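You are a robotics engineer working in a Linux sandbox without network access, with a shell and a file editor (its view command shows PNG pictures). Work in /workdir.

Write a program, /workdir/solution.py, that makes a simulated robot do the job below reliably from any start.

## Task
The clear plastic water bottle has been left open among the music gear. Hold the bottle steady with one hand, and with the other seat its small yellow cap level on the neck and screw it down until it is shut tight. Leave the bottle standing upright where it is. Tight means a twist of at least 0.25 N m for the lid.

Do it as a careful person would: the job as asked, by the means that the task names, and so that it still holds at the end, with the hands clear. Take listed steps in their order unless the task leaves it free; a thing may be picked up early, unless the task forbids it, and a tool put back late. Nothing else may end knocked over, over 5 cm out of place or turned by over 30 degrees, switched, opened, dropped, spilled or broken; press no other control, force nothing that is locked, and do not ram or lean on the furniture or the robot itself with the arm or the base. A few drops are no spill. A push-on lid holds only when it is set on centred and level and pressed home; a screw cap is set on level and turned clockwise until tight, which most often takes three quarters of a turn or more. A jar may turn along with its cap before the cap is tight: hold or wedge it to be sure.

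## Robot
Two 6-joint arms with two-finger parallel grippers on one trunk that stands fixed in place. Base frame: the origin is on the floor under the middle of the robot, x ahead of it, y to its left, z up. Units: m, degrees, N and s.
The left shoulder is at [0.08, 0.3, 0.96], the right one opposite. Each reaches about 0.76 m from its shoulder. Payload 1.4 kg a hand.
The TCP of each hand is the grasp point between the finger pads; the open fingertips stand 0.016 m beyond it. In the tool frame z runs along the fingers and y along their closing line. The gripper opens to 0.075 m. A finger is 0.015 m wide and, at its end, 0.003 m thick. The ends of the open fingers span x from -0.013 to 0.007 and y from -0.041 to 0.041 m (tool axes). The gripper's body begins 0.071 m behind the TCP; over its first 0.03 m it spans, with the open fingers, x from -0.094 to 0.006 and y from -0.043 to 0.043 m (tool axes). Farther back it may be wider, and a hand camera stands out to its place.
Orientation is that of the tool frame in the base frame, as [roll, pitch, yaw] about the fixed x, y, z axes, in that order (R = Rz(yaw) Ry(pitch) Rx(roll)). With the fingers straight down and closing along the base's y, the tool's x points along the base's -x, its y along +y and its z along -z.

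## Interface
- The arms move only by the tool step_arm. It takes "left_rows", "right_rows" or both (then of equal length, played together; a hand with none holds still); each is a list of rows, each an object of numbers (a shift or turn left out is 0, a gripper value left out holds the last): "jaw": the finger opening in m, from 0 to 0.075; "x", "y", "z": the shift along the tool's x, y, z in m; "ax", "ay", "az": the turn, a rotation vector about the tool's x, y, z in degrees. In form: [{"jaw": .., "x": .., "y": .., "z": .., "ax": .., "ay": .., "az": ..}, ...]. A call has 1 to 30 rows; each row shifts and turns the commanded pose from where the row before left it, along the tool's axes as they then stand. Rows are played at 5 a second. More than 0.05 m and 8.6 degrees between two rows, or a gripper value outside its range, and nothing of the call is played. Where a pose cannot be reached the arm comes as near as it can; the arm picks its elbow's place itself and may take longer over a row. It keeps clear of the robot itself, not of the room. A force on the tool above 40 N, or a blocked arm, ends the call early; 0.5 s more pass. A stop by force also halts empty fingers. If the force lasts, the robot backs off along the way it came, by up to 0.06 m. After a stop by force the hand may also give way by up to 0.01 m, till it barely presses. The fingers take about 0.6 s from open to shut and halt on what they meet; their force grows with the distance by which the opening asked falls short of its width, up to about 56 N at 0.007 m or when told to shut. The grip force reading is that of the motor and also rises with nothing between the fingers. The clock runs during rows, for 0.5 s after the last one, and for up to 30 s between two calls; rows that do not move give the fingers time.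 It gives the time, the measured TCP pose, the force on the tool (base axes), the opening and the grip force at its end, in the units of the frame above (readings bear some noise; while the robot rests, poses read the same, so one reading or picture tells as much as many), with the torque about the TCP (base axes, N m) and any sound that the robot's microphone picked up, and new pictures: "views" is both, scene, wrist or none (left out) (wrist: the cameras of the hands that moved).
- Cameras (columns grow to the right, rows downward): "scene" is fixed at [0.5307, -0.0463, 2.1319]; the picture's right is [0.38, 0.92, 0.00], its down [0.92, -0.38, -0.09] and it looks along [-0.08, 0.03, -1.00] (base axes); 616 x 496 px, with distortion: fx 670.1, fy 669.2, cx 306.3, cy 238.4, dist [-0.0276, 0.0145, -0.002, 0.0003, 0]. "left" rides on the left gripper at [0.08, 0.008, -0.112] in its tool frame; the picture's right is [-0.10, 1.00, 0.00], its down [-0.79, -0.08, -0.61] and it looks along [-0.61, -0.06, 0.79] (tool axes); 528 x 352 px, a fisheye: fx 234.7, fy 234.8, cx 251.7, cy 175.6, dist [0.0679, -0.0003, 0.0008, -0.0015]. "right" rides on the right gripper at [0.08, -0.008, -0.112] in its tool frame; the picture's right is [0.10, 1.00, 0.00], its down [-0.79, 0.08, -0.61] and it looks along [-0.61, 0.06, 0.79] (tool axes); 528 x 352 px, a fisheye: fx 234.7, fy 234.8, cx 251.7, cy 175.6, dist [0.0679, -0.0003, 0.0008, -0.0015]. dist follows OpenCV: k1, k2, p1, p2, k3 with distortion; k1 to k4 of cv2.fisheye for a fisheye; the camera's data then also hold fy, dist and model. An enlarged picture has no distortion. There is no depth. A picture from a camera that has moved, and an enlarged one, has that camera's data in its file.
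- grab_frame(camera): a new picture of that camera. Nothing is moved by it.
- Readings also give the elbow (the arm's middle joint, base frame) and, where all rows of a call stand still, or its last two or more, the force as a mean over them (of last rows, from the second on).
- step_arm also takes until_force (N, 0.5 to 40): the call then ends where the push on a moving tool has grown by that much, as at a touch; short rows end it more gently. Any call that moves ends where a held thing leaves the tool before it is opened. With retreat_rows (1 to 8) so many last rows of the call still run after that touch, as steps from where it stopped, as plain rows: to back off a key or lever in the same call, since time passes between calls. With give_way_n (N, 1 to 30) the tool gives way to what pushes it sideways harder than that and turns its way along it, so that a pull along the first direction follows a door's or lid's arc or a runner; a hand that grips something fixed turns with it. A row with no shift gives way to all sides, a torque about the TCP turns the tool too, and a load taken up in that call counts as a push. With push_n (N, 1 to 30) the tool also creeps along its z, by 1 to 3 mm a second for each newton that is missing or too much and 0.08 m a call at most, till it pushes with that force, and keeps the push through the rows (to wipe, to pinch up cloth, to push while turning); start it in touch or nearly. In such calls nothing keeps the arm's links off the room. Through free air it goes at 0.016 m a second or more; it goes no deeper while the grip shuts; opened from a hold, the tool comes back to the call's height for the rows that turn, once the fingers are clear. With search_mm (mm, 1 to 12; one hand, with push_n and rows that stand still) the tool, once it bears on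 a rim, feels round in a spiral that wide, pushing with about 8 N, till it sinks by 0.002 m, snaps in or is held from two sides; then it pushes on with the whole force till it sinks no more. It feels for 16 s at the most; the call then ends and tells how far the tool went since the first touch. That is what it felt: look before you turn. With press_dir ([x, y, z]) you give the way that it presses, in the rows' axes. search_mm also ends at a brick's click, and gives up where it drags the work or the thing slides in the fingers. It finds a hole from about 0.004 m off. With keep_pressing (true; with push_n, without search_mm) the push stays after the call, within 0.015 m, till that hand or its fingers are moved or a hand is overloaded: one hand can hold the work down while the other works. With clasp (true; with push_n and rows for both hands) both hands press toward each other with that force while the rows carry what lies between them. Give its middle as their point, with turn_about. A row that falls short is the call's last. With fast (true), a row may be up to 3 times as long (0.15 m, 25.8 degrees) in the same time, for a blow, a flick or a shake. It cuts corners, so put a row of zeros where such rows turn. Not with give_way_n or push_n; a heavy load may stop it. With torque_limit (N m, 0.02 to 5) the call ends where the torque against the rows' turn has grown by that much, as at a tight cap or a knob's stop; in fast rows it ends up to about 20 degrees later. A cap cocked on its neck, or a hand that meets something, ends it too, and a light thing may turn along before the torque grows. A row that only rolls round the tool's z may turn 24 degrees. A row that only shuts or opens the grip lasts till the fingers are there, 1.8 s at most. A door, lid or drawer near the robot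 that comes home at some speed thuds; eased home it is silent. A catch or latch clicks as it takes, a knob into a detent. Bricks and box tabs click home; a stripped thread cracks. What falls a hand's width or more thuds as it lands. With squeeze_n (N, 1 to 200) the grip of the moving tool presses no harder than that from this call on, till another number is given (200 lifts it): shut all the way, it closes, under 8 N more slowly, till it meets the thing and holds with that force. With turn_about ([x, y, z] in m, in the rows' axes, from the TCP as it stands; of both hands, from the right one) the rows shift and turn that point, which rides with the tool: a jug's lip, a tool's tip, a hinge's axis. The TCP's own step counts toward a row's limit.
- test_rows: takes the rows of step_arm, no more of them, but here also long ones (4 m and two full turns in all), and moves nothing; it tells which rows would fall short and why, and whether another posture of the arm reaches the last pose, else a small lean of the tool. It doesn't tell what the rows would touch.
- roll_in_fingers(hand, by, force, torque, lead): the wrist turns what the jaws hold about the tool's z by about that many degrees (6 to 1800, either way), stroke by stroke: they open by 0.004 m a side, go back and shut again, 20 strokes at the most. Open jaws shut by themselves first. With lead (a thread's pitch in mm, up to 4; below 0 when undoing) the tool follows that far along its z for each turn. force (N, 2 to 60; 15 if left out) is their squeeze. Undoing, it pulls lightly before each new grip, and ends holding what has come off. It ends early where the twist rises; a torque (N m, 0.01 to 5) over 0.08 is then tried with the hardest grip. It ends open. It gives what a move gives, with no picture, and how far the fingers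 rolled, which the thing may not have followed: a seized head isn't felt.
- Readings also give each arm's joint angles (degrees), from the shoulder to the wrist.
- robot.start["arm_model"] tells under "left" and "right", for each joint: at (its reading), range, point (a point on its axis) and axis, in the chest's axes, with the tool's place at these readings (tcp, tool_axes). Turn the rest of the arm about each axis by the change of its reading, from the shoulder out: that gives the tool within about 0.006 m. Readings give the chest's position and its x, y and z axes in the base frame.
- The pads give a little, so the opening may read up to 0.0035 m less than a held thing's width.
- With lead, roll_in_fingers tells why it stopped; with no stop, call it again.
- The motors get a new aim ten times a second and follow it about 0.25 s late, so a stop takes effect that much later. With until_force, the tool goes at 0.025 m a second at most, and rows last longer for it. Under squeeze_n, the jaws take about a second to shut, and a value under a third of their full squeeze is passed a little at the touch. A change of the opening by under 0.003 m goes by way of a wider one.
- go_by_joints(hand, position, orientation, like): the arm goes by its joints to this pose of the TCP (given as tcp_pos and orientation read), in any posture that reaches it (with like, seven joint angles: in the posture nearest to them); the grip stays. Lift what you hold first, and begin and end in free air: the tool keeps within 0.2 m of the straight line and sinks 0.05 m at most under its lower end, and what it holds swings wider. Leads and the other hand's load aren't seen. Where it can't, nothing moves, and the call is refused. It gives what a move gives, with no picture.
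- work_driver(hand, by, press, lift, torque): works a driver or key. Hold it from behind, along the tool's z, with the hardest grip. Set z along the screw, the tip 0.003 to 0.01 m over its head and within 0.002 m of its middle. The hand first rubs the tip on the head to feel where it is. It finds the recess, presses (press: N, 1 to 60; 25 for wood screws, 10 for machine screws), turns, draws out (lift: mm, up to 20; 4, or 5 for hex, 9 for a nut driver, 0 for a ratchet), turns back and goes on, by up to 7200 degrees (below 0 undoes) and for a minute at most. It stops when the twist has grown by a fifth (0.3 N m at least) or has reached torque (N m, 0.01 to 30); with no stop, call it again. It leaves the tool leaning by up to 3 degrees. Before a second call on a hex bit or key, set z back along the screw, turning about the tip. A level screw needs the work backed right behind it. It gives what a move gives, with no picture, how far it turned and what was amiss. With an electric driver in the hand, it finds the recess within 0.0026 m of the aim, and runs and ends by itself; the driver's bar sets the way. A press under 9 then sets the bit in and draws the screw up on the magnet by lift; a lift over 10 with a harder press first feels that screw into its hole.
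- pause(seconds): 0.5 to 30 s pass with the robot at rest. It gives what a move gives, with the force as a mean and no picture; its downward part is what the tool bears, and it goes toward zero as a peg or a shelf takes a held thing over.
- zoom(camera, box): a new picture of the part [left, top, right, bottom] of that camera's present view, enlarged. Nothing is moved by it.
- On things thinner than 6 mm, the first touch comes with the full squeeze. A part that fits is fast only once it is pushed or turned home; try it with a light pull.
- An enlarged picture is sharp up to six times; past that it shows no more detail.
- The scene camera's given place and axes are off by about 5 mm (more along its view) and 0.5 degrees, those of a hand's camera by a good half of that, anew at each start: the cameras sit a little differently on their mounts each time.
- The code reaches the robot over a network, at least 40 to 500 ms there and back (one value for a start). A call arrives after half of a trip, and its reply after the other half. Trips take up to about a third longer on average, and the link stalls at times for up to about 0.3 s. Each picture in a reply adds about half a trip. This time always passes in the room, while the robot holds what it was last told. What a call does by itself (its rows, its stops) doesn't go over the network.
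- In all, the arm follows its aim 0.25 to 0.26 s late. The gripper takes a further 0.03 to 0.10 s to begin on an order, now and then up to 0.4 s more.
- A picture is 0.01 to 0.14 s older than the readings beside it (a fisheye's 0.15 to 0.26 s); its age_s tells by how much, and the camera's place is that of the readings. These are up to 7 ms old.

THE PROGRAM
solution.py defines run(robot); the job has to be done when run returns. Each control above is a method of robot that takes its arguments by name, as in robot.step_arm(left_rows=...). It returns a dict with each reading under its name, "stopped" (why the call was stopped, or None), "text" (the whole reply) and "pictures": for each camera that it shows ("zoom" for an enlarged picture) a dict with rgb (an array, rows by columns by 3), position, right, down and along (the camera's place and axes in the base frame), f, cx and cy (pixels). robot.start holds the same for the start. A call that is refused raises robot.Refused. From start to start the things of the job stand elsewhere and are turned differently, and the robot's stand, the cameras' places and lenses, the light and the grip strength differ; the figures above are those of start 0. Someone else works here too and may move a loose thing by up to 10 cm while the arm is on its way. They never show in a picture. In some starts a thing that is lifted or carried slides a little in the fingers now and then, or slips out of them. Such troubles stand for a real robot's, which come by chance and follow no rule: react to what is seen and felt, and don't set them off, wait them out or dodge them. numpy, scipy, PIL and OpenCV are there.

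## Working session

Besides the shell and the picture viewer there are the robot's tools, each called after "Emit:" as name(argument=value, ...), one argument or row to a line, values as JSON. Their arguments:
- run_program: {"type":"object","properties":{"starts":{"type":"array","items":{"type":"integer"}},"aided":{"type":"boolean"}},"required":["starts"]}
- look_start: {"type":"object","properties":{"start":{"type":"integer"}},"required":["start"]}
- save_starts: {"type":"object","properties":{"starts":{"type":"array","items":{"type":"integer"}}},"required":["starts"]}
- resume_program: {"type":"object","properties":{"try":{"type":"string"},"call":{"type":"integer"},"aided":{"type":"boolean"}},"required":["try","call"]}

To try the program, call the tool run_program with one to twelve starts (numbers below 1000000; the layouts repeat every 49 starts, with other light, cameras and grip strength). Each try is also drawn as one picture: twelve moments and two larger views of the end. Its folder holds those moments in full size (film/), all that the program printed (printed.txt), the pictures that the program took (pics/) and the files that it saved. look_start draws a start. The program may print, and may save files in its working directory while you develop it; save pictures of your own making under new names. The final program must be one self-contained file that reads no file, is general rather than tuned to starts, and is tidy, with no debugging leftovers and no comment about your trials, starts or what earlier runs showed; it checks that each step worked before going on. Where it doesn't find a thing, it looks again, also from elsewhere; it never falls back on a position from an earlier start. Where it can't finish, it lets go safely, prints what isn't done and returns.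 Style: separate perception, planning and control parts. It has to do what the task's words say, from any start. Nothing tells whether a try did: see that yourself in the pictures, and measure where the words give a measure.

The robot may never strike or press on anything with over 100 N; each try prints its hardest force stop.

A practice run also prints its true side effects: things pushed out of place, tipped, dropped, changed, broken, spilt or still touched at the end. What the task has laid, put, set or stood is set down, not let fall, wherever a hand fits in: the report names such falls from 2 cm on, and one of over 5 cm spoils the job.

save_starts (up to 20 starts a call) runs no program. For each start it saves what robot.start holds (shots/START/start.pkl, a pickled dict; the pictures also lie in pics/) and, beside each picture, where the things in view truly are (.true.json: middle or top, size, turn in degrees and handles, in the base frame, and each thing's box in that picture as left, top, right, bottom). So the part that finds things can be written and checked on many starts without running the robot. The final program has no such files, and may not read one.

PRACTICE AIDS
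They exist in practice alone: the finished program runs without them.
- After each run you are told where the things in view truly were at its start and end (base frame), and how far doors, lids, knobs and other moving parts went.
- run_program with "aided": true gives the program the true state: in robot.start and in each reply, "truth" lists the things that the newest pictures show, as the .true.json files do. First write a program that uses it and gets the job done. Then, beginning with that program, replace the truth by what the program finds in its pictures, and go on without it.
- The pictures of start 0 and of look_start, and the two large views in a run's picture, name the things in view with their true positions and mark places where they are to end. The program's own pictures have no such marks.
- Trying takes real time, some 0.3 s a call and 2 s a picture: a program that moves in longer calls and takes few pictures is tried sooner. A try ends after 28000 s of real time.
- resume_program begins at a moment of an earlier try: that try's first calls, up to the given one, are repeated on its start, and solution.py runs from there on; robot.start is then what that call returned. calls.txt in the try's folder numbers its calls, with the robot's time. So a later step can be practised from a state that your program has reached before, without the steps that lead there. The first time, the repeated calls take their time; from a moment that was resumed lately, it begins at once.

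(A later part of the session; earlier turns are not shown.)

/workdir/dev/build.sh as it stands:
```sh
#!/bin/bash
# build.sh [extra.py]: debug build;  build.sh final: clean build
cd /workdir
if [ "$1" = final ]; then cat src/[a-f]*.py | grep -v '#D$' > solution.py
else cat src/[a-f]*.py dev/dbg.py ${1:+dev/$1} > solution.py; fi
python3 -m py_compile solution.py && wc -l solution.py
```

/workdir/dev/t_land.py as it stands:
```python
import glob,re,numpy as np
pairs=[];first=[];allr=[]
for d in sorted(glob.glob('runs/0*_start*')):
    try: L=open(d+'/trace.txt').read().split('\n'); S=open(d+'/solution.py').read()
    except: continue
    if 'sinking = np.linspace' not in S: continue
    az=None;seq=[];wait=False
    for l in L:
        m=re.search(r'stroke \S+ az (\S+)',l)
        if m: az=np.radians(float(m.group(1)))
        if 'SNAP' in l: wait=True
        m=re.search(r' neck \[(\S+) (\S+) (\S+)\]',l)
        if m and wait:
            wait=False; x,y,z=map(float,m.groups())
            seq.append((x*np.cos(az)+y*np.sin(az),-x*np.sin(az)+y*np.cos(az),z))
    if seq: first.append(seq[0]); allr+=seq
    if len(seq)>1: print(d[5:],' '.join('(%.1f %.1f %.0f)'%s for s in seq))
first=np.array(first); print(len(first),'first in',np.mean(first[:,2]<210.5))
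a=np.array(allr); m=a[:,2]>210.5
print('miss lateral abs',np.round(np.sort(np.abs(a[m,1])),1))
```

Emit:
run_program(
  starts=[56,50,53,51,61,59,52,934202],
  aided=true,
)

```text
start 56: the program ran to its end; ended at 318 s after 223 calls; force stops 0; side effects: none; picture: runs/055_start56/film.png
truly, at the start (base frame, m): water bottle middle [0.561, -0.064, 0.856], turned 144.0 degrees; tape play key middle [0.501, 0.354, 0.793], slid to -0.0 (shut 0.0, open 0.002); tape rewind key middle [0.524, 0.332, 0.793], slid to -0.0 (shut 0.0, open 0.002); tape stop key middle [0.547, 0.309, 0.793], slid to -0.0 (shut 0.0, open 0.002); tape recorder lid middle [0.57, 0.401, 0.807], turned to -0.0 degrees (shut 0.0, open 100.0); cassette middle [0.389, 0.474, 0.756], turned -37.0 degrees; tape recorder middle [0.587, 0.417, 0.778], turned -45.0 degrees; cassette middle [0.456, 0.541, 0.756], turned -46.0 degrees; velvet record brush middle [0.665, 0.198, 0.763], turned -35.0 degrees; marker pen middle [0.696, 0.336, 0.759], turned 40.0 degrees; sponge middle [0.265, 0.576, 0.766]; cassette middle [0.523, 0.608, 0.756], turned -55.0 degrees; rechargeable battery middle [0.304, 0.645, 0.757], turned -5.0 degrees; top desk drawers desk drawer middle [0.46, 0.22, 0.504], slid to 0.0 (shut 0.0, open 0.385); lid middle [0.651, -0.014, 0.756], turned -45.0 degrees; rechargeable battery middle [0.324, 0.691, 0.757], turned -35.0 degrees
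truly, at the end (base frame, m): water bottle middle [0.563, -0.066, 0.856], turned 145.0 degrees; lid middle [0.563, -0.066, 0.96], turned 95.0 degrees; tape record key middle [0.479, 0.377, 0.793], slid to -0.0 (shut 0.0, open 0.002); tape play key middle [0.501, 0.354, 0.793], slid to -0.0 (shut 0.0, open 0.002); tape rewind key middle [0.524, 0.332, 0.793], slid to -0.0 (shut 0.0, open 0.002); tape stop key middle [0.547, 0.309, 0.793], slid to -0.0 (shut 0.0, open 0.002); tape recorder lid middle [0.57, 0.401, 0.807], turned to -0.0 degrees (shut 0.0, open 100.0); cassette middle [0.389, 0.474, 0.756], turned -37.0 degrees; tape recorder middle [0.587, 0.417, 0.778], turned -45.0 degrees; velvet record brush middle [0.665, 0.198, 0.763], turned -35.0 degrees; cassette middle [0.456, 0.541, 0.756], turned -46.0 degrees; sponge middle [0.265, 0.576, 0.766]
truly, parts that move: tape play key slides from 0 (shut) to 2 (open) mm: -0 at the start, -0 to -0 on the way, -0 at the end; tape rewind key slides from 0 (shut) to 2 (open) mm: -0 at the start, -0 to -0 on the way, -0 at the end; tape stop key slides from 0 (shut) to 2 (open) mm: -0 at the start, -0 to -0 on the way, -0 at the end; tape recorder lid turns from 0 (shut) to 100 (open) degrees: -0 at the start, -0 to -0 on the way, -0 at the end; top desk drawers desk drawer slides from 0 (shut) to 385 (open) mm: 0 at the start, 0 to 0 on the way, 0 at the end; speed switch slides from 0 (shut) to 30 (open) mm: 0 at the start, 0 to 0 on the way, 0 at the end; platter turns from 0 (shut) to 360 (open) degrees: -0 at the start, -0 to -0 on the way, -0 at the end; record player start key slides from 0 (shut) to 2 (open) mm: -0 at the start, -0 to -0 on the way, -0 at the end
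The cap is screwed on tight.
The bottle stands free.
calls 223 clock 317.3

start 50: the program ran to its end; ended at 327 s after 263 calls; force stops 0; side effects: none; picture: runs/055_start50/film.png
truly, at the start (base frame, m): water bottle middle [0.486, 0.093, 0.856], turned 111.0 degrees; tape record key middle [0.479, 0.377, 0.793], slid to -0.0 (shut 0.0, open 0.002); tape play key middle [0.501, 0.354, 0.793], slid to -0.0 (shut 0.0, open 0.002); tape rewind key middle [0.524, 0.332, 0.793], slid to -0.0 (shut 0.0, open 0.002); tape stop key middle [0.547, 0.309, 0.793], slid to -0.0 (shut 0.0, open 0.002); tape recorder lid middle [0.57, 0.401, 0.807], turned to -0.0 degrees (shut 0.0, open 100.0); cassette middle [0.389, 0.474, 0.756], turned -37.0 degrees; tape recorder middle [0.587, 0.417, 0.778], turned -45.0 degrees; cassette middle [0.456, 0.541, 0.756], turned -46.0 degrees; velvet record brush middle [0.665, 0.198, 0.763], turned -35.0 degrees; sponge middle [0.265, 0.576, 0.766]; marker pen middle [0.696, 0.336, 0.759], turned 40.0 degrees; cassette middle [0.523, 0.608, 0.756], turned -55.0 degrees; rechargeable battery middle [0.304, 0.645, 0.757], turned -5.0 degrees; top desk drawers desk drawer middle [0.46, 0.22, 0.504], slid to 0.0 (shut 0.0, open 0.385); lid middle [0.651, -0.014, 0.756], turned -45.0 degrees
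truly, at the end (base frame, m): water bottle middle [0.488, 0.091, 0.856], turned 108.0 degrees; lid middle [0.488, 0.091, 0.96], turned 35.0 degrees; tape record key middle [0.479, 0.377, 0.793], slid to -0.0 (shut 0.0, open 0.002); tape play key middle [0.501, 0.354, 0.793], slid to -0.0 (shut 0.0, open 0.002); tape rewind key middle [0.524, 0.332, 0.793], slid to -0.0 (shut 0.0, open 0.002); tape stop key middle [0.547, 0.309, 0.793], slid to -0.0 (shut 0.0, open 0.002); tape recorder lid middle [0.57, 0.401, 0.807], turned to -0.0 degrees (shut 0.0, open 100.0); cassette middle [0.389, 0.474, 0.756], turned -37.0 degrees; tape recorder middle [0.587, 0.417, 0.778], turned -45.0 degrees; velvet record brush middle [0.665, 0.198, 0.763], turned -35.0 degrees; cassette middle [0.456, 0.541, 0.756], turned -46.0 degrees
truly, parts that move: tape record key slides from 0 (shut) to 2 (open) mm: -0 at the start, -0 to -0 on the way, -0 at the end; tape play key slides from 0 (shut) to 2 (open) mm: -0 at the start, -0 to -0 on the way, -0 at the end; tape rewind key slides from 0 (shut) to 2 (open) mm: -0 at the start, -0 to -0 on the way, -0 at the end; tape stop key slides from 0 (shut) to 2 (open) mm: -0 at the start, -0 to -0 on the way, -0 at the end; tape recorder lid turns from 0 (shut) to 100 (open) degrees: -0 at the start, -0 to -0 on the way, -0 at the end; top desk drawers desk drawer slides from 0 (shut) to 385 (open) mm: 0 at the start, 0 to 0 on the way, 0 at the end; speed switch slides from 0 (shut) to 30 (open) mm: 0 at the start, 0 to 0 on the way, 0 at the end; record player start key slides from 0 (shut) to 2 (open) mm: -0 at the start, -0 to -0 on the way, -0 at the end
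Setback: the cap is not where it should be.
The cap is screwed on tight.
The bottle stands free.
calls 263 clock 327.1

start 53: the program ran to its end; ended at 248 s after 198 calls; force stops 0; side effects: none; picture: runs/055_start53/film.png
truly, at the start (base frame, m): water bottle middle [0.52, 0.045, 0.856], turned 63.0 degrees; tape play key middle [0.431, 0.354, 0.793], slid to -0.0 (shut 0.0, open 0.002); tape rewind key middle [0.453, 0.332, 0.793], slid to -0.0 (shut 0.0, open 0.002); tape record key middle [0.408, 0.377, 0.793], slid to -0.0 (shut 0.0, open 0.002); tape stop key middle [0.476, 0.309, 0.793], slid to -0.0 (shut 0.0, open 0.002); tape recorder lid middle [0.5, 0.401, 0.807], turned to -0.0 degrees (shut 0.0, open 100.0); tape recorder middle [0.516, 0.417, 0.778], turned -45.0 degrees; cassette middle [0.318, 0.474, 0.756], turned -37.0 degrees; velvet record brush middle [0.594, 0.198, 0.763], turned -35.0 degrees; marker pen middle [0.626, 0.336, 0.759], turned 40.0 degrees; cassette middle [0.385, 0.541, 0.756], turned -46.0 degrees; cassette middle [0.453, 0.608, 0.756], turned -55.0 degrees; lid middle [0.58, -0.014, 0.756], turned -45.0 degrees; sponge middle [0.194, 0.576, 0.766]; top desk drawers desk drawer middle [0.389, 0.22, 0.504], slid to 0.0 (shut 0.0, open 0.385); cereal bowl middle [0.569, 0.689, 0.784], turned -45.0 degrees
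truly, at the end (base frame, m): water bottle middle [0.519, 0.044, 0.856], turned 58.0 degrees; lid middle [0.519, 0.044, 0.96], turned 42.0 degrees; tape rewind key middle [0.453, 0.332, 0.793], slid to -0.0 (shut 0.0, open 0.002); tape play key middle [0.431, 0.354, 0.793], slid to -0.0 (shut 0.0, open 0.002); tape stop key middle [0.476, 0.309, 0.793], slid to -0.0 (shut 0.0, open 0.002); tape record key middle [0.408, 0.377, 0.793], slid to -0.0 (shut 0.0, open 0.002); tape recorder lid middle [0.5, 0.401, 0.807], turned to -0.0 degrees (shut 0.0, open 100.0); tape recorder middle [0.516, 0.417, 0.778], turned -45.0 degrees; cassette middle [0.318, 0.474, 0.756], turned -37.0 degrees; velvet record brush middle [0.594, 0.198, 0.763], turned -35.0 degrees; marker pen middle [0.626, 0.336, 0.759], turned 40.0 degrees; cassette middle [0.385, 0.541, 0.756], turned -46.0 degrees
truly, parts that move: tape play key slides from 0 (shut) to 2 (open) mm: -0 at the start, -0 to -0 on the way, -0 at the end; tape rewind key slides from 0 (shut) to 2 (open) mm: -0 at the start, -0 to -0 on the way, -0 at the end; tape record key slides from 0 (shut) to 2 (open) mm: -0 at the start, -0 to -0 on the way, -0 at the end; tape stop key slides from 0 (shut) to 2 (open) mm: -0 at the start, -0 to -0 on the way, -0 at the end; tape recorder lid turns from 0 (shut) to 100 (open) degrees: -0 at the start, -0 to -0 on the way, -0 at the end; top desk drawers desk drawer slides from 0 (shut) to 385 (open) mm: 0 at the start, 0 to 0 on the way, 0 at the end; speed switch slides from 0 (shut) to 30 (open) mm: 0 at the start, 0 to 0 on the way, 0 at the end; record player start key slides from 0 (shut) to 2 (open) mm: -0 at the start, -0 to -0 on the way, -0 at the end
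Looking for the bottle again: the bottle is no longer where it was seen.
The cap is screwed on tight.
The bottle stands free.
calls 198 clock 247.9

start 51: the program ran to its end; ended at 276 s after 207 calls; force stops 0; side effects: none; picture: runs/055_start51/film.png
truly, at the start (base frame, m): water bottle middle [0.535, -0.028, 0.856], turned 165.0 degrees; tape record key middle [0.514, 0.412, 0.793], slid to -0.0 (shut 0.0, open 0.002); tape play key middle [0.537, 0.39, 0.793], slid to -0.0 (shut 0.0, open 0.002); tape rewind key middle [0.559, 0.367, 0.793], slid to -0.0 (shut 0.0, open 0.002); tape stop key middle [0.582, 0.344, 0.793], slid to -0.0 (shut 0.0, open 0.002); cassette middle [0.424, 0.509, 0.756], turned -37.0 degrees; tape recorder lid middle [0.606, 0.436, 0.807], turned to -0.0 degrees (shut 0.0, open 100.0); tape recorder middle [0.622, 0.453, 0.778], turned -45.0 degrees; cassette middle [0.491, 0.576, 0.756], turned -46.0 degrees; velvet record brush middle [0.7, 0.233, 0.763], turned -35.0 degrees; sponge middle [0.301, 0.612, 0.766]; marker pen middle [0.732, 0.371, 0.759], turned 40.0 degrees; top desk drawers desk drawer middle [0.495, 0.255, 0.504], slid to 0.0 (shut 0.0, open 0.385); cassette middle [0.559, 0.643, 0.756], turned -55.0 degrees; rechargeable battery middle [0.34, 0.681, 0.757], turned -5.0 degrees; lid middle [0.686, 0.021, 0.756], turned -45.0 degrees
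truly, at the end (base frame, m): water bottle middle [0.536, -0.029, 0.856], turned 155.0 degrees; lid middle [0.536, -0.029, 0.96], turned 39.0 degrees; tape record key middle [0.514, 0.412, 0.793], slid to -0.0 (shut 0.0, open 0.002); tape play key middle [0.537, 0.39, 0.793], slid to -0.0 (shut 0.0, open 0.002); tape rewind key middle [0.559, 0.367, 0.793], slid to -0.0 (shut 0.0, open 0.002); tape stop key middle [0.582, 0.344, 0.793], slid to -0.0 (shut 0.0, open 0.002); tape recorder lid middle [0.606, 0.436, 0.807], turned to -0.0 degrees (shut 0.0, open 100.0); cassette middle [0.424, 0.509, 0.756], turned -37.0 degrees; tape recorder middle [0.622, 0.453, 0.778], turned -45.0 degrees
truly, parts that move: tape record key slides from 0 (shut) to 2 (open) mm: -0 at the start, -0 to -0 on the way, -0 at the end; tape play key slides from 0 (shut) to 2 (open) mm: -0 at the start, -0 to -0 on the way, -0 at the end; tape rewind key slides from 0 (shut) to 2 (open) mm: -0 at the start, -0 to -0 on the way, -0 at the end; tape stop key slides from 0 (shut) to 2 (open) mm: -0 at the start, -0 to -0 on the way, -0 at the end; tape recorder lid turns from 0 (shut) to 100 (open) degrees: -0 at the start, -0 to -0 on the way, -0 at the end; top desk drawers desk drawer slides from 0 (shut) to 385 (open) mm: 0 at the start, 0 to 0 on the way, 0 at the end; platter turns from 0 (shut) to 360 (open) degrees: -0 at the start, -0 to -0 on the way, -0 at the end; tonearm turns from 14 (shut) to -2 (open) degrees: 13.9 at the start, 13.9 to 13.9 on the way, 13.9 at the end
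Setback: the bottle has been moved.
The cap is screwed on tight.
The bottle stands free.
calls 207 clock 275.3

start 61: the program ran to its end; ended at 290 s after 196 calls; force stops 0; side effects: none; picture: runs/055_start61/film.png
truly, at the start (base frame, m): water bottle middle [0.476, 0.155, 0.856], turned -78.0 degrees; tape rewind key middle [0.489, 0.367, 0.793], slid to -0.0 (shut 0.0, open 0.002); tape play key middle [0.466, 0.39, 0.793], slid to -0.0 (shut 0.0, open 0.002); tape stop key middle [0.511, 0.344, 0.793], slid to -0.0 (shut 0.0, open 0.002); tape record key middle [0.443, 0.412, 0.793], slid to -0.0 (shut 0.0, open 0.002); tape recorder lid middle [0.535, 0.436, 0.807], turned to -0.0 degrees (shut 0.0, open 100.0); tape recorder middle [0.552, 0.453, 0.778], turned -45.0 degrees; cassette middle [0.354, 0.509, 0.756], turned -37.0 degrees; velvet record brush middle [0.629, 0.233, 0.763], turned -35.0 degrees; marker pen middle [0.661, 0.371, 0.759], turned 40.0 degrees; cassette middle [0.421, 0.576, 0.756], turned -46.0 degrees; lid middle [0.615, 0.021, 0.756], turned -45.0 degrees; sponge middle [0.23, 0.612, 0.766]; cassette middle [0.488, 0.643, 0.756], turned -55.0 degrees; top desk drawers desk drawer middle [0.425, 0.255, 0.504], slid to 0.0 (shut 0.0, open 0.385); rechargeable battery middle [0.269, 0.681, 0.757], turned -5.0 degrees
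truly, at the end (base frame, m): water bottle middle [0.476, 0.155, 0.856], turned -79.0 degrees; lid middle [0.476, 0.155, 0.96], turned 88.0 degrees; tape rewind key middle [0.489, 0.367, 0.793], slid to -0.0 (shut 0.0, open 0.002); tape play key middle [0.466, 0.39, 0.793], slid to -0.0 (shut 0.0, open 0.002); tape stop key middle [0.511, 0.344, 0.793], slid to -0.0 (shut 0.0, open 0.002); tape record key middle [0.443, 0.412, 0.793], slid to -0.0 (shut 0.0, open 0.002); tape recorder lid middle [0.535, 0.436, 0.807], turned to -0.0 degrees (shut 0.0, open 100.0); cassette middle [0.354, 0.509, 0.756], turned -37.0 degrees; tape recorder middle [0.552, 0.453, 0.778], turned -45.0 degrees; velvet record brush middle [0.629, 0.233, 0.763], turned -35.0 degrees
truly, parts that move: tape rewind key slides from 0 (shut) to 2 (open) mm: -0 at the start, -0 to -0 on the way, -0 at the end; tape play key slides from 0 (shut) to 2 (open) mm: -0 at the start, -0 to -0 on the way, -0 at the end; tape stop key slides from 0 (shut) to 2 (open) mm: -0 at the start, -0 to -0 on the way, -0 at the end; tape record key slides from 0 (shut) to 2 (open) mm: -0 at the start, -0 to -0 on the way, -0 at the end; tape recorder lid turns from 0 (shut) to 100 (open) degrees: -0 at the start, -0 to -0 on the way, -0 at the end; top desk drawers desk drawer slides from 0 (shut) to 385 (open) mm: 0 at the start, 0 to 0 on the way, 0 at the end; platter turns from 0 (shut) to 360 (open) degrees: -0 at the start, -0 to -0 on the way, -0 at the end; record player volume knob turns from -140 (shut) to 140 (open) degrees: -140 at the start, -140 to -140 on the way, -140 at the end
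The cap is screwed on tight.
The bottle stands free.
calls 196 clock 289.7

start 59: the program ran to its end; ended at 344 s after 264 calls; force stops 0; side effects: none; picture: runs/055_start59/film.png
truly, at the start (base frame, m): water bottle middle [0.528, 0.023, 0.856], turned -91.0 degrees; tape record key middle [0.479, 0.377, 0.793], slid to -0.0 (shut 0.0, open 0.002); tape play key middle [0.501, 0.354, 0.793], slid to -0.0 (shut 0.0, open 0.002); tape rewind key middle [0.524, 0.332, 0.793], slid to -0.0 (shut 0.0, open 0.002); tape stop key middle [0.547, 0.309, 0.793], slid to -0.0 (shut 0.0, open 0.002); tape recorder lid middle [0.57, 0.401, 0.807], turned to -0.0 degrees (shut 0.0, open 100.0); cassette middle [0.389, 0.474, 0.756], turned -37.0 degrees; tape recorder middle [0.587, 0.417, 0.778], turned -45.0 degrees; cassette middle [0.456, 0.541, 0.756], turned -46.0 degrees; velvet record brush middle [0.665, 0.198, 0.763], turned -35.0 degrees; marker pen middle [0.696, 0.336, 0.759], turned 40.0 degrees; sponge middle [0.265, 0.576, 0.766]; cassette middle [0.523, 0.608, 0.756], turned -55.0 degrees; rechargeable battery middle [0.304, 0.645, 0.757], turned -5.0 degrees; top desk drawers desk drawer middle [0.46, 0.22, 0.504], slid to 0.0 (shut 0.0, open 0.385); lid middle [0.651, -0.014, 0.756], turned -45.0 degrees
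truly, at the end (base frame, m): water bottle middle [0.528, 0.023, 0.856], turned -92.0 degrees; lid middle [0.528, 0.023, 0.96], turned 34.0 degrees; tape record key middle [0.479, 0.377, 0.793], slid to -0.0 (shut 0.0, open 0.002); tape play key middle [0.501, 0.354, 0.793], slid to -0.0 (shut 0.0, open 0.002); tape rewind key middle [0.524, 0.332, 0.793], slid to -0.0 (shut 0.0, open 0.002); tape stop key middle [0.547, 0.309, 0.793], slid to -0.0 (shut 0.0, open 0.002); tape recorder lid middle [0.57, 0.401, 0.807], turned to -0.0 degrees (shut 0.0, open 100.0); cassette middle [0.389, 0.474, 0.756], turned -37.0 degrees; tape recorder middle [0.587, 0.417, 0.778], turned -45.0 degrees; velvet record brush middle [0.665, 0.198, 0.763], turned -35.0 degrees; cassette middle [0.456, 0.541, 0.756], turned -46.0 degrees
truly, parts that move: tape record key slides from 0 (shut) to 2 (open) mm: -0 at the start, -0 to -0 on the way, -0 at the end; tape play key slides from 0 (shut) to 2 (open) mm: -0 at the start, -0 to -0 on the way, -0 at the end; tape rewind key slides from 0 (shut) to 2 (open) mm: -0 at the start, -0 to -0 on the way, -0 at the end; tape stop key slides from 0 (shut) to 2 (open) mm: -0 at the start, -0 to -0 on the way, -0 at the end; tape recorder lid turns from 0 (shut) to 100 (open) degrees: -0 at the start, -0 to -0 on the way, -0 at the end; top desk drawers desk drawer slides from 0 (shut) to 385 (open) mm: 0 at the start, 0 to 0 on the way, 0 at the end; record player volume knob turns from -140 (shut) to 140 (open) degrees: -140 at the start, -140 to -140 on the way, -140 at the end; platter turns from 0 (shut) to 360 (open) degrees: -0 at the start, -0 to -0 on the way, -0 at the end
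Setback: the held thing left the tool.
The cap is screwed on tight.
The bottle stands free.
calls 264 clock 343.1

start 52: the program ran to its end; ended at 287 s after 178 calls; force stops 0; side effects: none; picture: runs/055_start52/film.png
truly, at the start (base frame, m): water bottle middle [0.507, 0.019, 0.856], turned -115.0 degrees; tape record key middle [0.514, 0.342, 0.793], slid to -0.0 (shut 0.0, open 0.002); tape play key middle [0.537, 0.319, 0.793], slid to -0.0 (shut 0.0, open 0.002); tape rewind key middle [0.559, 0.296, 0.793], slid to -0.0 (shut 0.0, open 0.002); cassette middle [0.424, 0.438, 0.756], turned -37.0 degrees; tape stop key middle [0.582, 0.274, 0.793], slid to -0.0 (shut 0.0, open 0.002); tape recorder lid middle [0.606, 0.365, 0.807], turned to -0.0 degrees (shut 0.0, open 100.0); cassette middle [0.491, 0.506, 0.756], turned -46.0 degrees; tape recorder middle [0.622, 0.382, 0.778], turned -45.0 degrees; sponge middle [0.301, 0.541, 0.766]; rechargeable battery middle [0.34, 0.61, 0.757], turned -5.0 degrees; cassette middle [0.559, 0.573, 0.756], turned -55.0 degrees; velvet record brush middle [0.7, 0.163, 0.763], turned -35.0 degrees; marker pen middle [0.732, 0.301, 0.759], turned 40.0 degrees; rechargeable battery middle [0.36, 0.656, 0.757], turned -35.0 degrees; lid middle [0.686, -0.049, 0.756], turned -45.0 degrees
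truly, at the end (base frame, m): water bottle middle [0.508, 0.02, 0.856], turned -115.0 degrees; lid middle [0.508, 0.02, 0.96], turned 102.0 degrees; tape record key middle [0.514, 0.342, 0.793], slid to -0.0 (shut 0.0, open 0.002); tape play key middle [0.537, 0.319, 0.793], slid to -0.0 (shut 0.0, open 0.002); tape rewind key middle [0.559, 0.296, 0.793], slid to -0.0 (shut 0.0, open 0.002); tape stop key middle [0.582, 0.274, 0.793], slid to -0.0 (shut 0.0, open 0.002); cassette middle [0.424, 0.438, 0.756], turned -37.0 degrees; tape recorder lid middle [0.606, 0.365, 0.807], turned to -0.0 degrees (shut 0.0, open 100.0); tape recorder middle [0.622, 0.382, 0.778], turned -45.0 degrees; sponge middle [0.301, 0.541, 0.766]; cassette middle [0.491, 0.506, 0.756], turned -46.0 degrees
truly, parts that move: tape record key slides from 0 (shut) to 2 (open) mm: -0 at the start, -0 to -0 on the way, -0 at the end; tape play key slides from 0 (shut) to 2 (open) mm: -0 at the start, -0 to -0 on the way, -0 at the end; tape rewind key slides from 0 (shut) to 2 (open) mm: -0 at the start, -0 to -0 on the way, -0 at the end; tape stop key slides from 0 (shut) to 2 (open) mm: -0 at the start, -0 to -0 on the way, -0 at the end; tape recorder lid turns from 0 (shut) to 100 (open) degrees: -0 at the start, -0 to -0 on the way, -0 at the end; record player start key slides from 0 (shut) to 2 (open) mm: -0 at the start, -0 to -0 on the way, -0 at the end; platter turns from 0 (shut) to 360 (open) degrees: -0 at the start, -0 to -0 on the way, -0 at the end; record player volume knob turns from -140 (shut) to 140 (open) degrees: -140 at the start, -140 to -140 on the way, -140 at the end
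The cap is screwed on tight.
The bottle stands free.
calls 178 clock 286.2

start 934202: the program ran to its end; ended at 279 s after 190 calls; force stops 0; side effects: none; picture: runs/055_start934202/film.png
truly, at the start (base frame, m): water bottle middle [0.467, 0.074, 0.856], turned 159.0 degrees; tape record key middle [0.514, 0.412, 0.793], slid to -0.0 (shut 0.0, open 0.002); tape play key middle [0.537, 0.39, 0.793], slid to -0.0 (shut 0.0, open 0.002); tape rewind key middle [0.559, 0.367, 0.793], slid to -0.0 (shut 0.0, open 0.002); tape stop key middle [0.582, 0.344, 0.793], slid to -0.0 (shut 0.0, open 0.002); cassette middle [0.424, 0.509, 0.756], turned -37.0 degrees; tape recorder lid middle [0.606, 0.436, 0.807], turned to -0.0 degrees (shut 0.0, open 100.0); tape recorder middle [0.622, 0.453, 0.778], turned -45.0 degrees; cassette middle [0.491, 0.576, 0.756], turned -46.0 degrees; velvet record brush middle [0.7, 0.233, 0.763], turned -35.0 degrees; sponge middle [0.301, 0.612, 0.766]; marker pen middle [0.732, 0.371, 0.759], turned 40.0 degrees; top desk drawers desk drawer middle [0.495, 0.255, 0.504], slid to 0.0 (shut 0.0, open 0.385); cassette middle [0.559, 0.643, 0.756], turned -55.0 degrees; rechargeable battery middle [0.34, 0.681, 0.757], turned -5.0 degrees; lid middle [0.686, 0.021, 0.756], turned -45.0 degrees
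truly, at the end (base frame, m): water bottle middle [0.471, 0.071, 0.856], turned 157.0 degrees; lid middle [0.471, 0.071, 0.96], turned 89.0 degrees; tape rewind key middle [0.559, 0.367, 0.793], slid to -0.0 (shut 0.0, open 0.002); tape stop key middle [0.582, 0.344, 0.793], slid to -0.0 (shut 0.0, open 0.002); tape recorder lid middle [0.606, 0.436, 0.807], turned to -0.0 degrees (shut 0.0, open 100.0); cassette middle [0.424, 0.509, 0.756], turned -37.0 degrees
truly, parts that move: tape record key slides from 0 (shut) to 2 (open) mm: -0 at the start, -0 to -0 on the way, -0 at the end; tape play key slides from 0 (shut) to 2 (open) mm: -0 at the start, -0 to -0 on the way, -0 at the end; tape rewind key slides from 0 (shut) to 2 (open) mm: -0 at the start, -0 to -0 on the way, -0 at the end; tape stop key slides from 0 (shut) to 2 (open) mm: -0 at the start, -0 to -0 on the way, -0 at the end; tape recorder lid turns from 0 (shut) to 100 (open) degrees: -0 at the start, -0 to -0 on the way, -0 at the end; top desk drawers desk drawer slides from 0 (shut) to 385 (open) mm: 0 at the start, 0 to 0 on the way, 0 at the end; speed switch slides from 0 (shut) to 30 (open) mm: 0 at the start, 0 to 0 on the way, 0 at the end; platter turns from 0 (shut) to 360 (open) degrees: -0 at the start, -0 to -0 on the way, -0 at the end
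Setback: the cap lies too far for this pinch of the right hand.
The cap is screwed on tight.
The bottle stands free.
calls 190 clock 278.9
```

```bash
cd /workdir && cp dev/safe_052.py solution.py; for d in runs/055_start*; do echo "== $d"; grep -h 'FAULT\|PRINT\|STOP\|stray\|TRUTH' $d/trace.txt | grep -v 'lid.*0\.7[6-9][0-9]*\] tilt [0-9]$\|lid.*0\.8[0-9]*\] tilt [0-9]$' | cut -c1-130 | head -14; done; python3 dev/t_land.py | grep ^055
```

```text
== runs/055_start50
 14  17.5 FAULT cap offset (-0.04, -0.04)
 64  77.3 PRINT Setback: the cap is not where it should be.
262 327.1 PRINT The cap is screwed on tight.
263 327.1 PRINT The bottle stands free.
== runs/055_start51
 16  18.7 FAULT bottle offset (0.05, -0.07)
 29  26.2 PRINT Setback: the bottle has been moved.
206 275.3 PRINT The cap is screwed on tight.
207 275.3 PRINT The bottle stands free.
== runs/055_start52
 43  67.3 FAULT bottle2 (-0.02, 0.03)
177 286.2 PRINT The cap is screwed on tight.
178 286.2 PRINT The bottle stands free.
== runs/055_start53
 42  46.0 FAULT bottle2 (0.06, 0.06)
 48  53.1 PRINT Looking for the bottle again: the bottle is no longer where it was seen.
197 247.9 PRINT The cap is screwed on tight.
198 247.9 PRINT The bottle stands free.
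== runs/055_start56
 43  61.0 FAULT bottle2 (0.03, 0.05)
 80 109.3 stray [-0.3]
 95 127.4 stray [-0.5]
222 317.3 PRINT The cap is screwed on tight.
223 317.3 PRINT The bottle stands free.
== runs/055_start59
 68  73.4 FAULT drop
 72  79.6 PRINT Setback: the held thing left the tool.
263 343.1 PRINT The cap is screwed on tight.
264 343.1 PRINT The bottle stands free.
== runs/055_start61
 39  51.7 FAULT slide
195 289.7 PRINT The cap is screwed on tight.
196 289.7 PRINT The bottle stands free.
== runs/055_start934202
 25  34.4 PRINT Setback: the cap lies too far for this pinch of the right hand.
189 278.9 PRINT The cap is screwed on tight.
190 278.9 PRINT The bottle stands free.
055_start56 (0.9 -0.5 213) (-0.4 -0.4 213) (1.3 0.0 208)
```

```bash
cd /workdir && dev/build.sh final && diff dev/safe_052.py solution.py; python3 -m pyflakes solution.py 2>&1 | head; grep -n "truth\|open(\|#D\|say(\|pickle" solution.py; awk 'length>130' solution.py | wc -l
```

```text
1495 solution.py
1054a1055
>         self.stray = 0.0                      # how far the cap goes to the left of its aim as it lands
1339c1340
<         self.seat = upright(RIM_SEATED * UP)
---
>         self.seat, self.stray = upright(RIM_SEATED * UP), 0.0
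1361c1362,1363
<         """Land the cap on the neck, a little short since pressing slides it outward. If it goes in, press it onto the thread."""
---
>         """Land the cap on the neck, a little short since pressing slides it outward. If it goes in, press it onto the thread;
>         if it stays on the lip, note how far it has strayed to the side."""
1363a1366,1367
>         across = heading(sight + 90)
>         goal = self.neck.point(LIP_HEIGHT * UP) + farther * heading(sight) - 0.001 * outward - self.stray * across
1365c1369
<         arm.land(self.grasp.p, self.neck.point(LIP_HEIGHT * UP) + farther * heading(sight) - 0.001 * outward, 0.007)
---
>         arm.land(self.grasp.p, goal, 0.007)
1366a1371,1372
>         if self.seat.p[2] > ROUND_NECK:
>             self.stray += np.clip(0.6 * across @ self.neck.R[:, :2] @ self.seat.p[:2], -0.0008, 0.0008)
python3.13: No module named pyflakes
0
```

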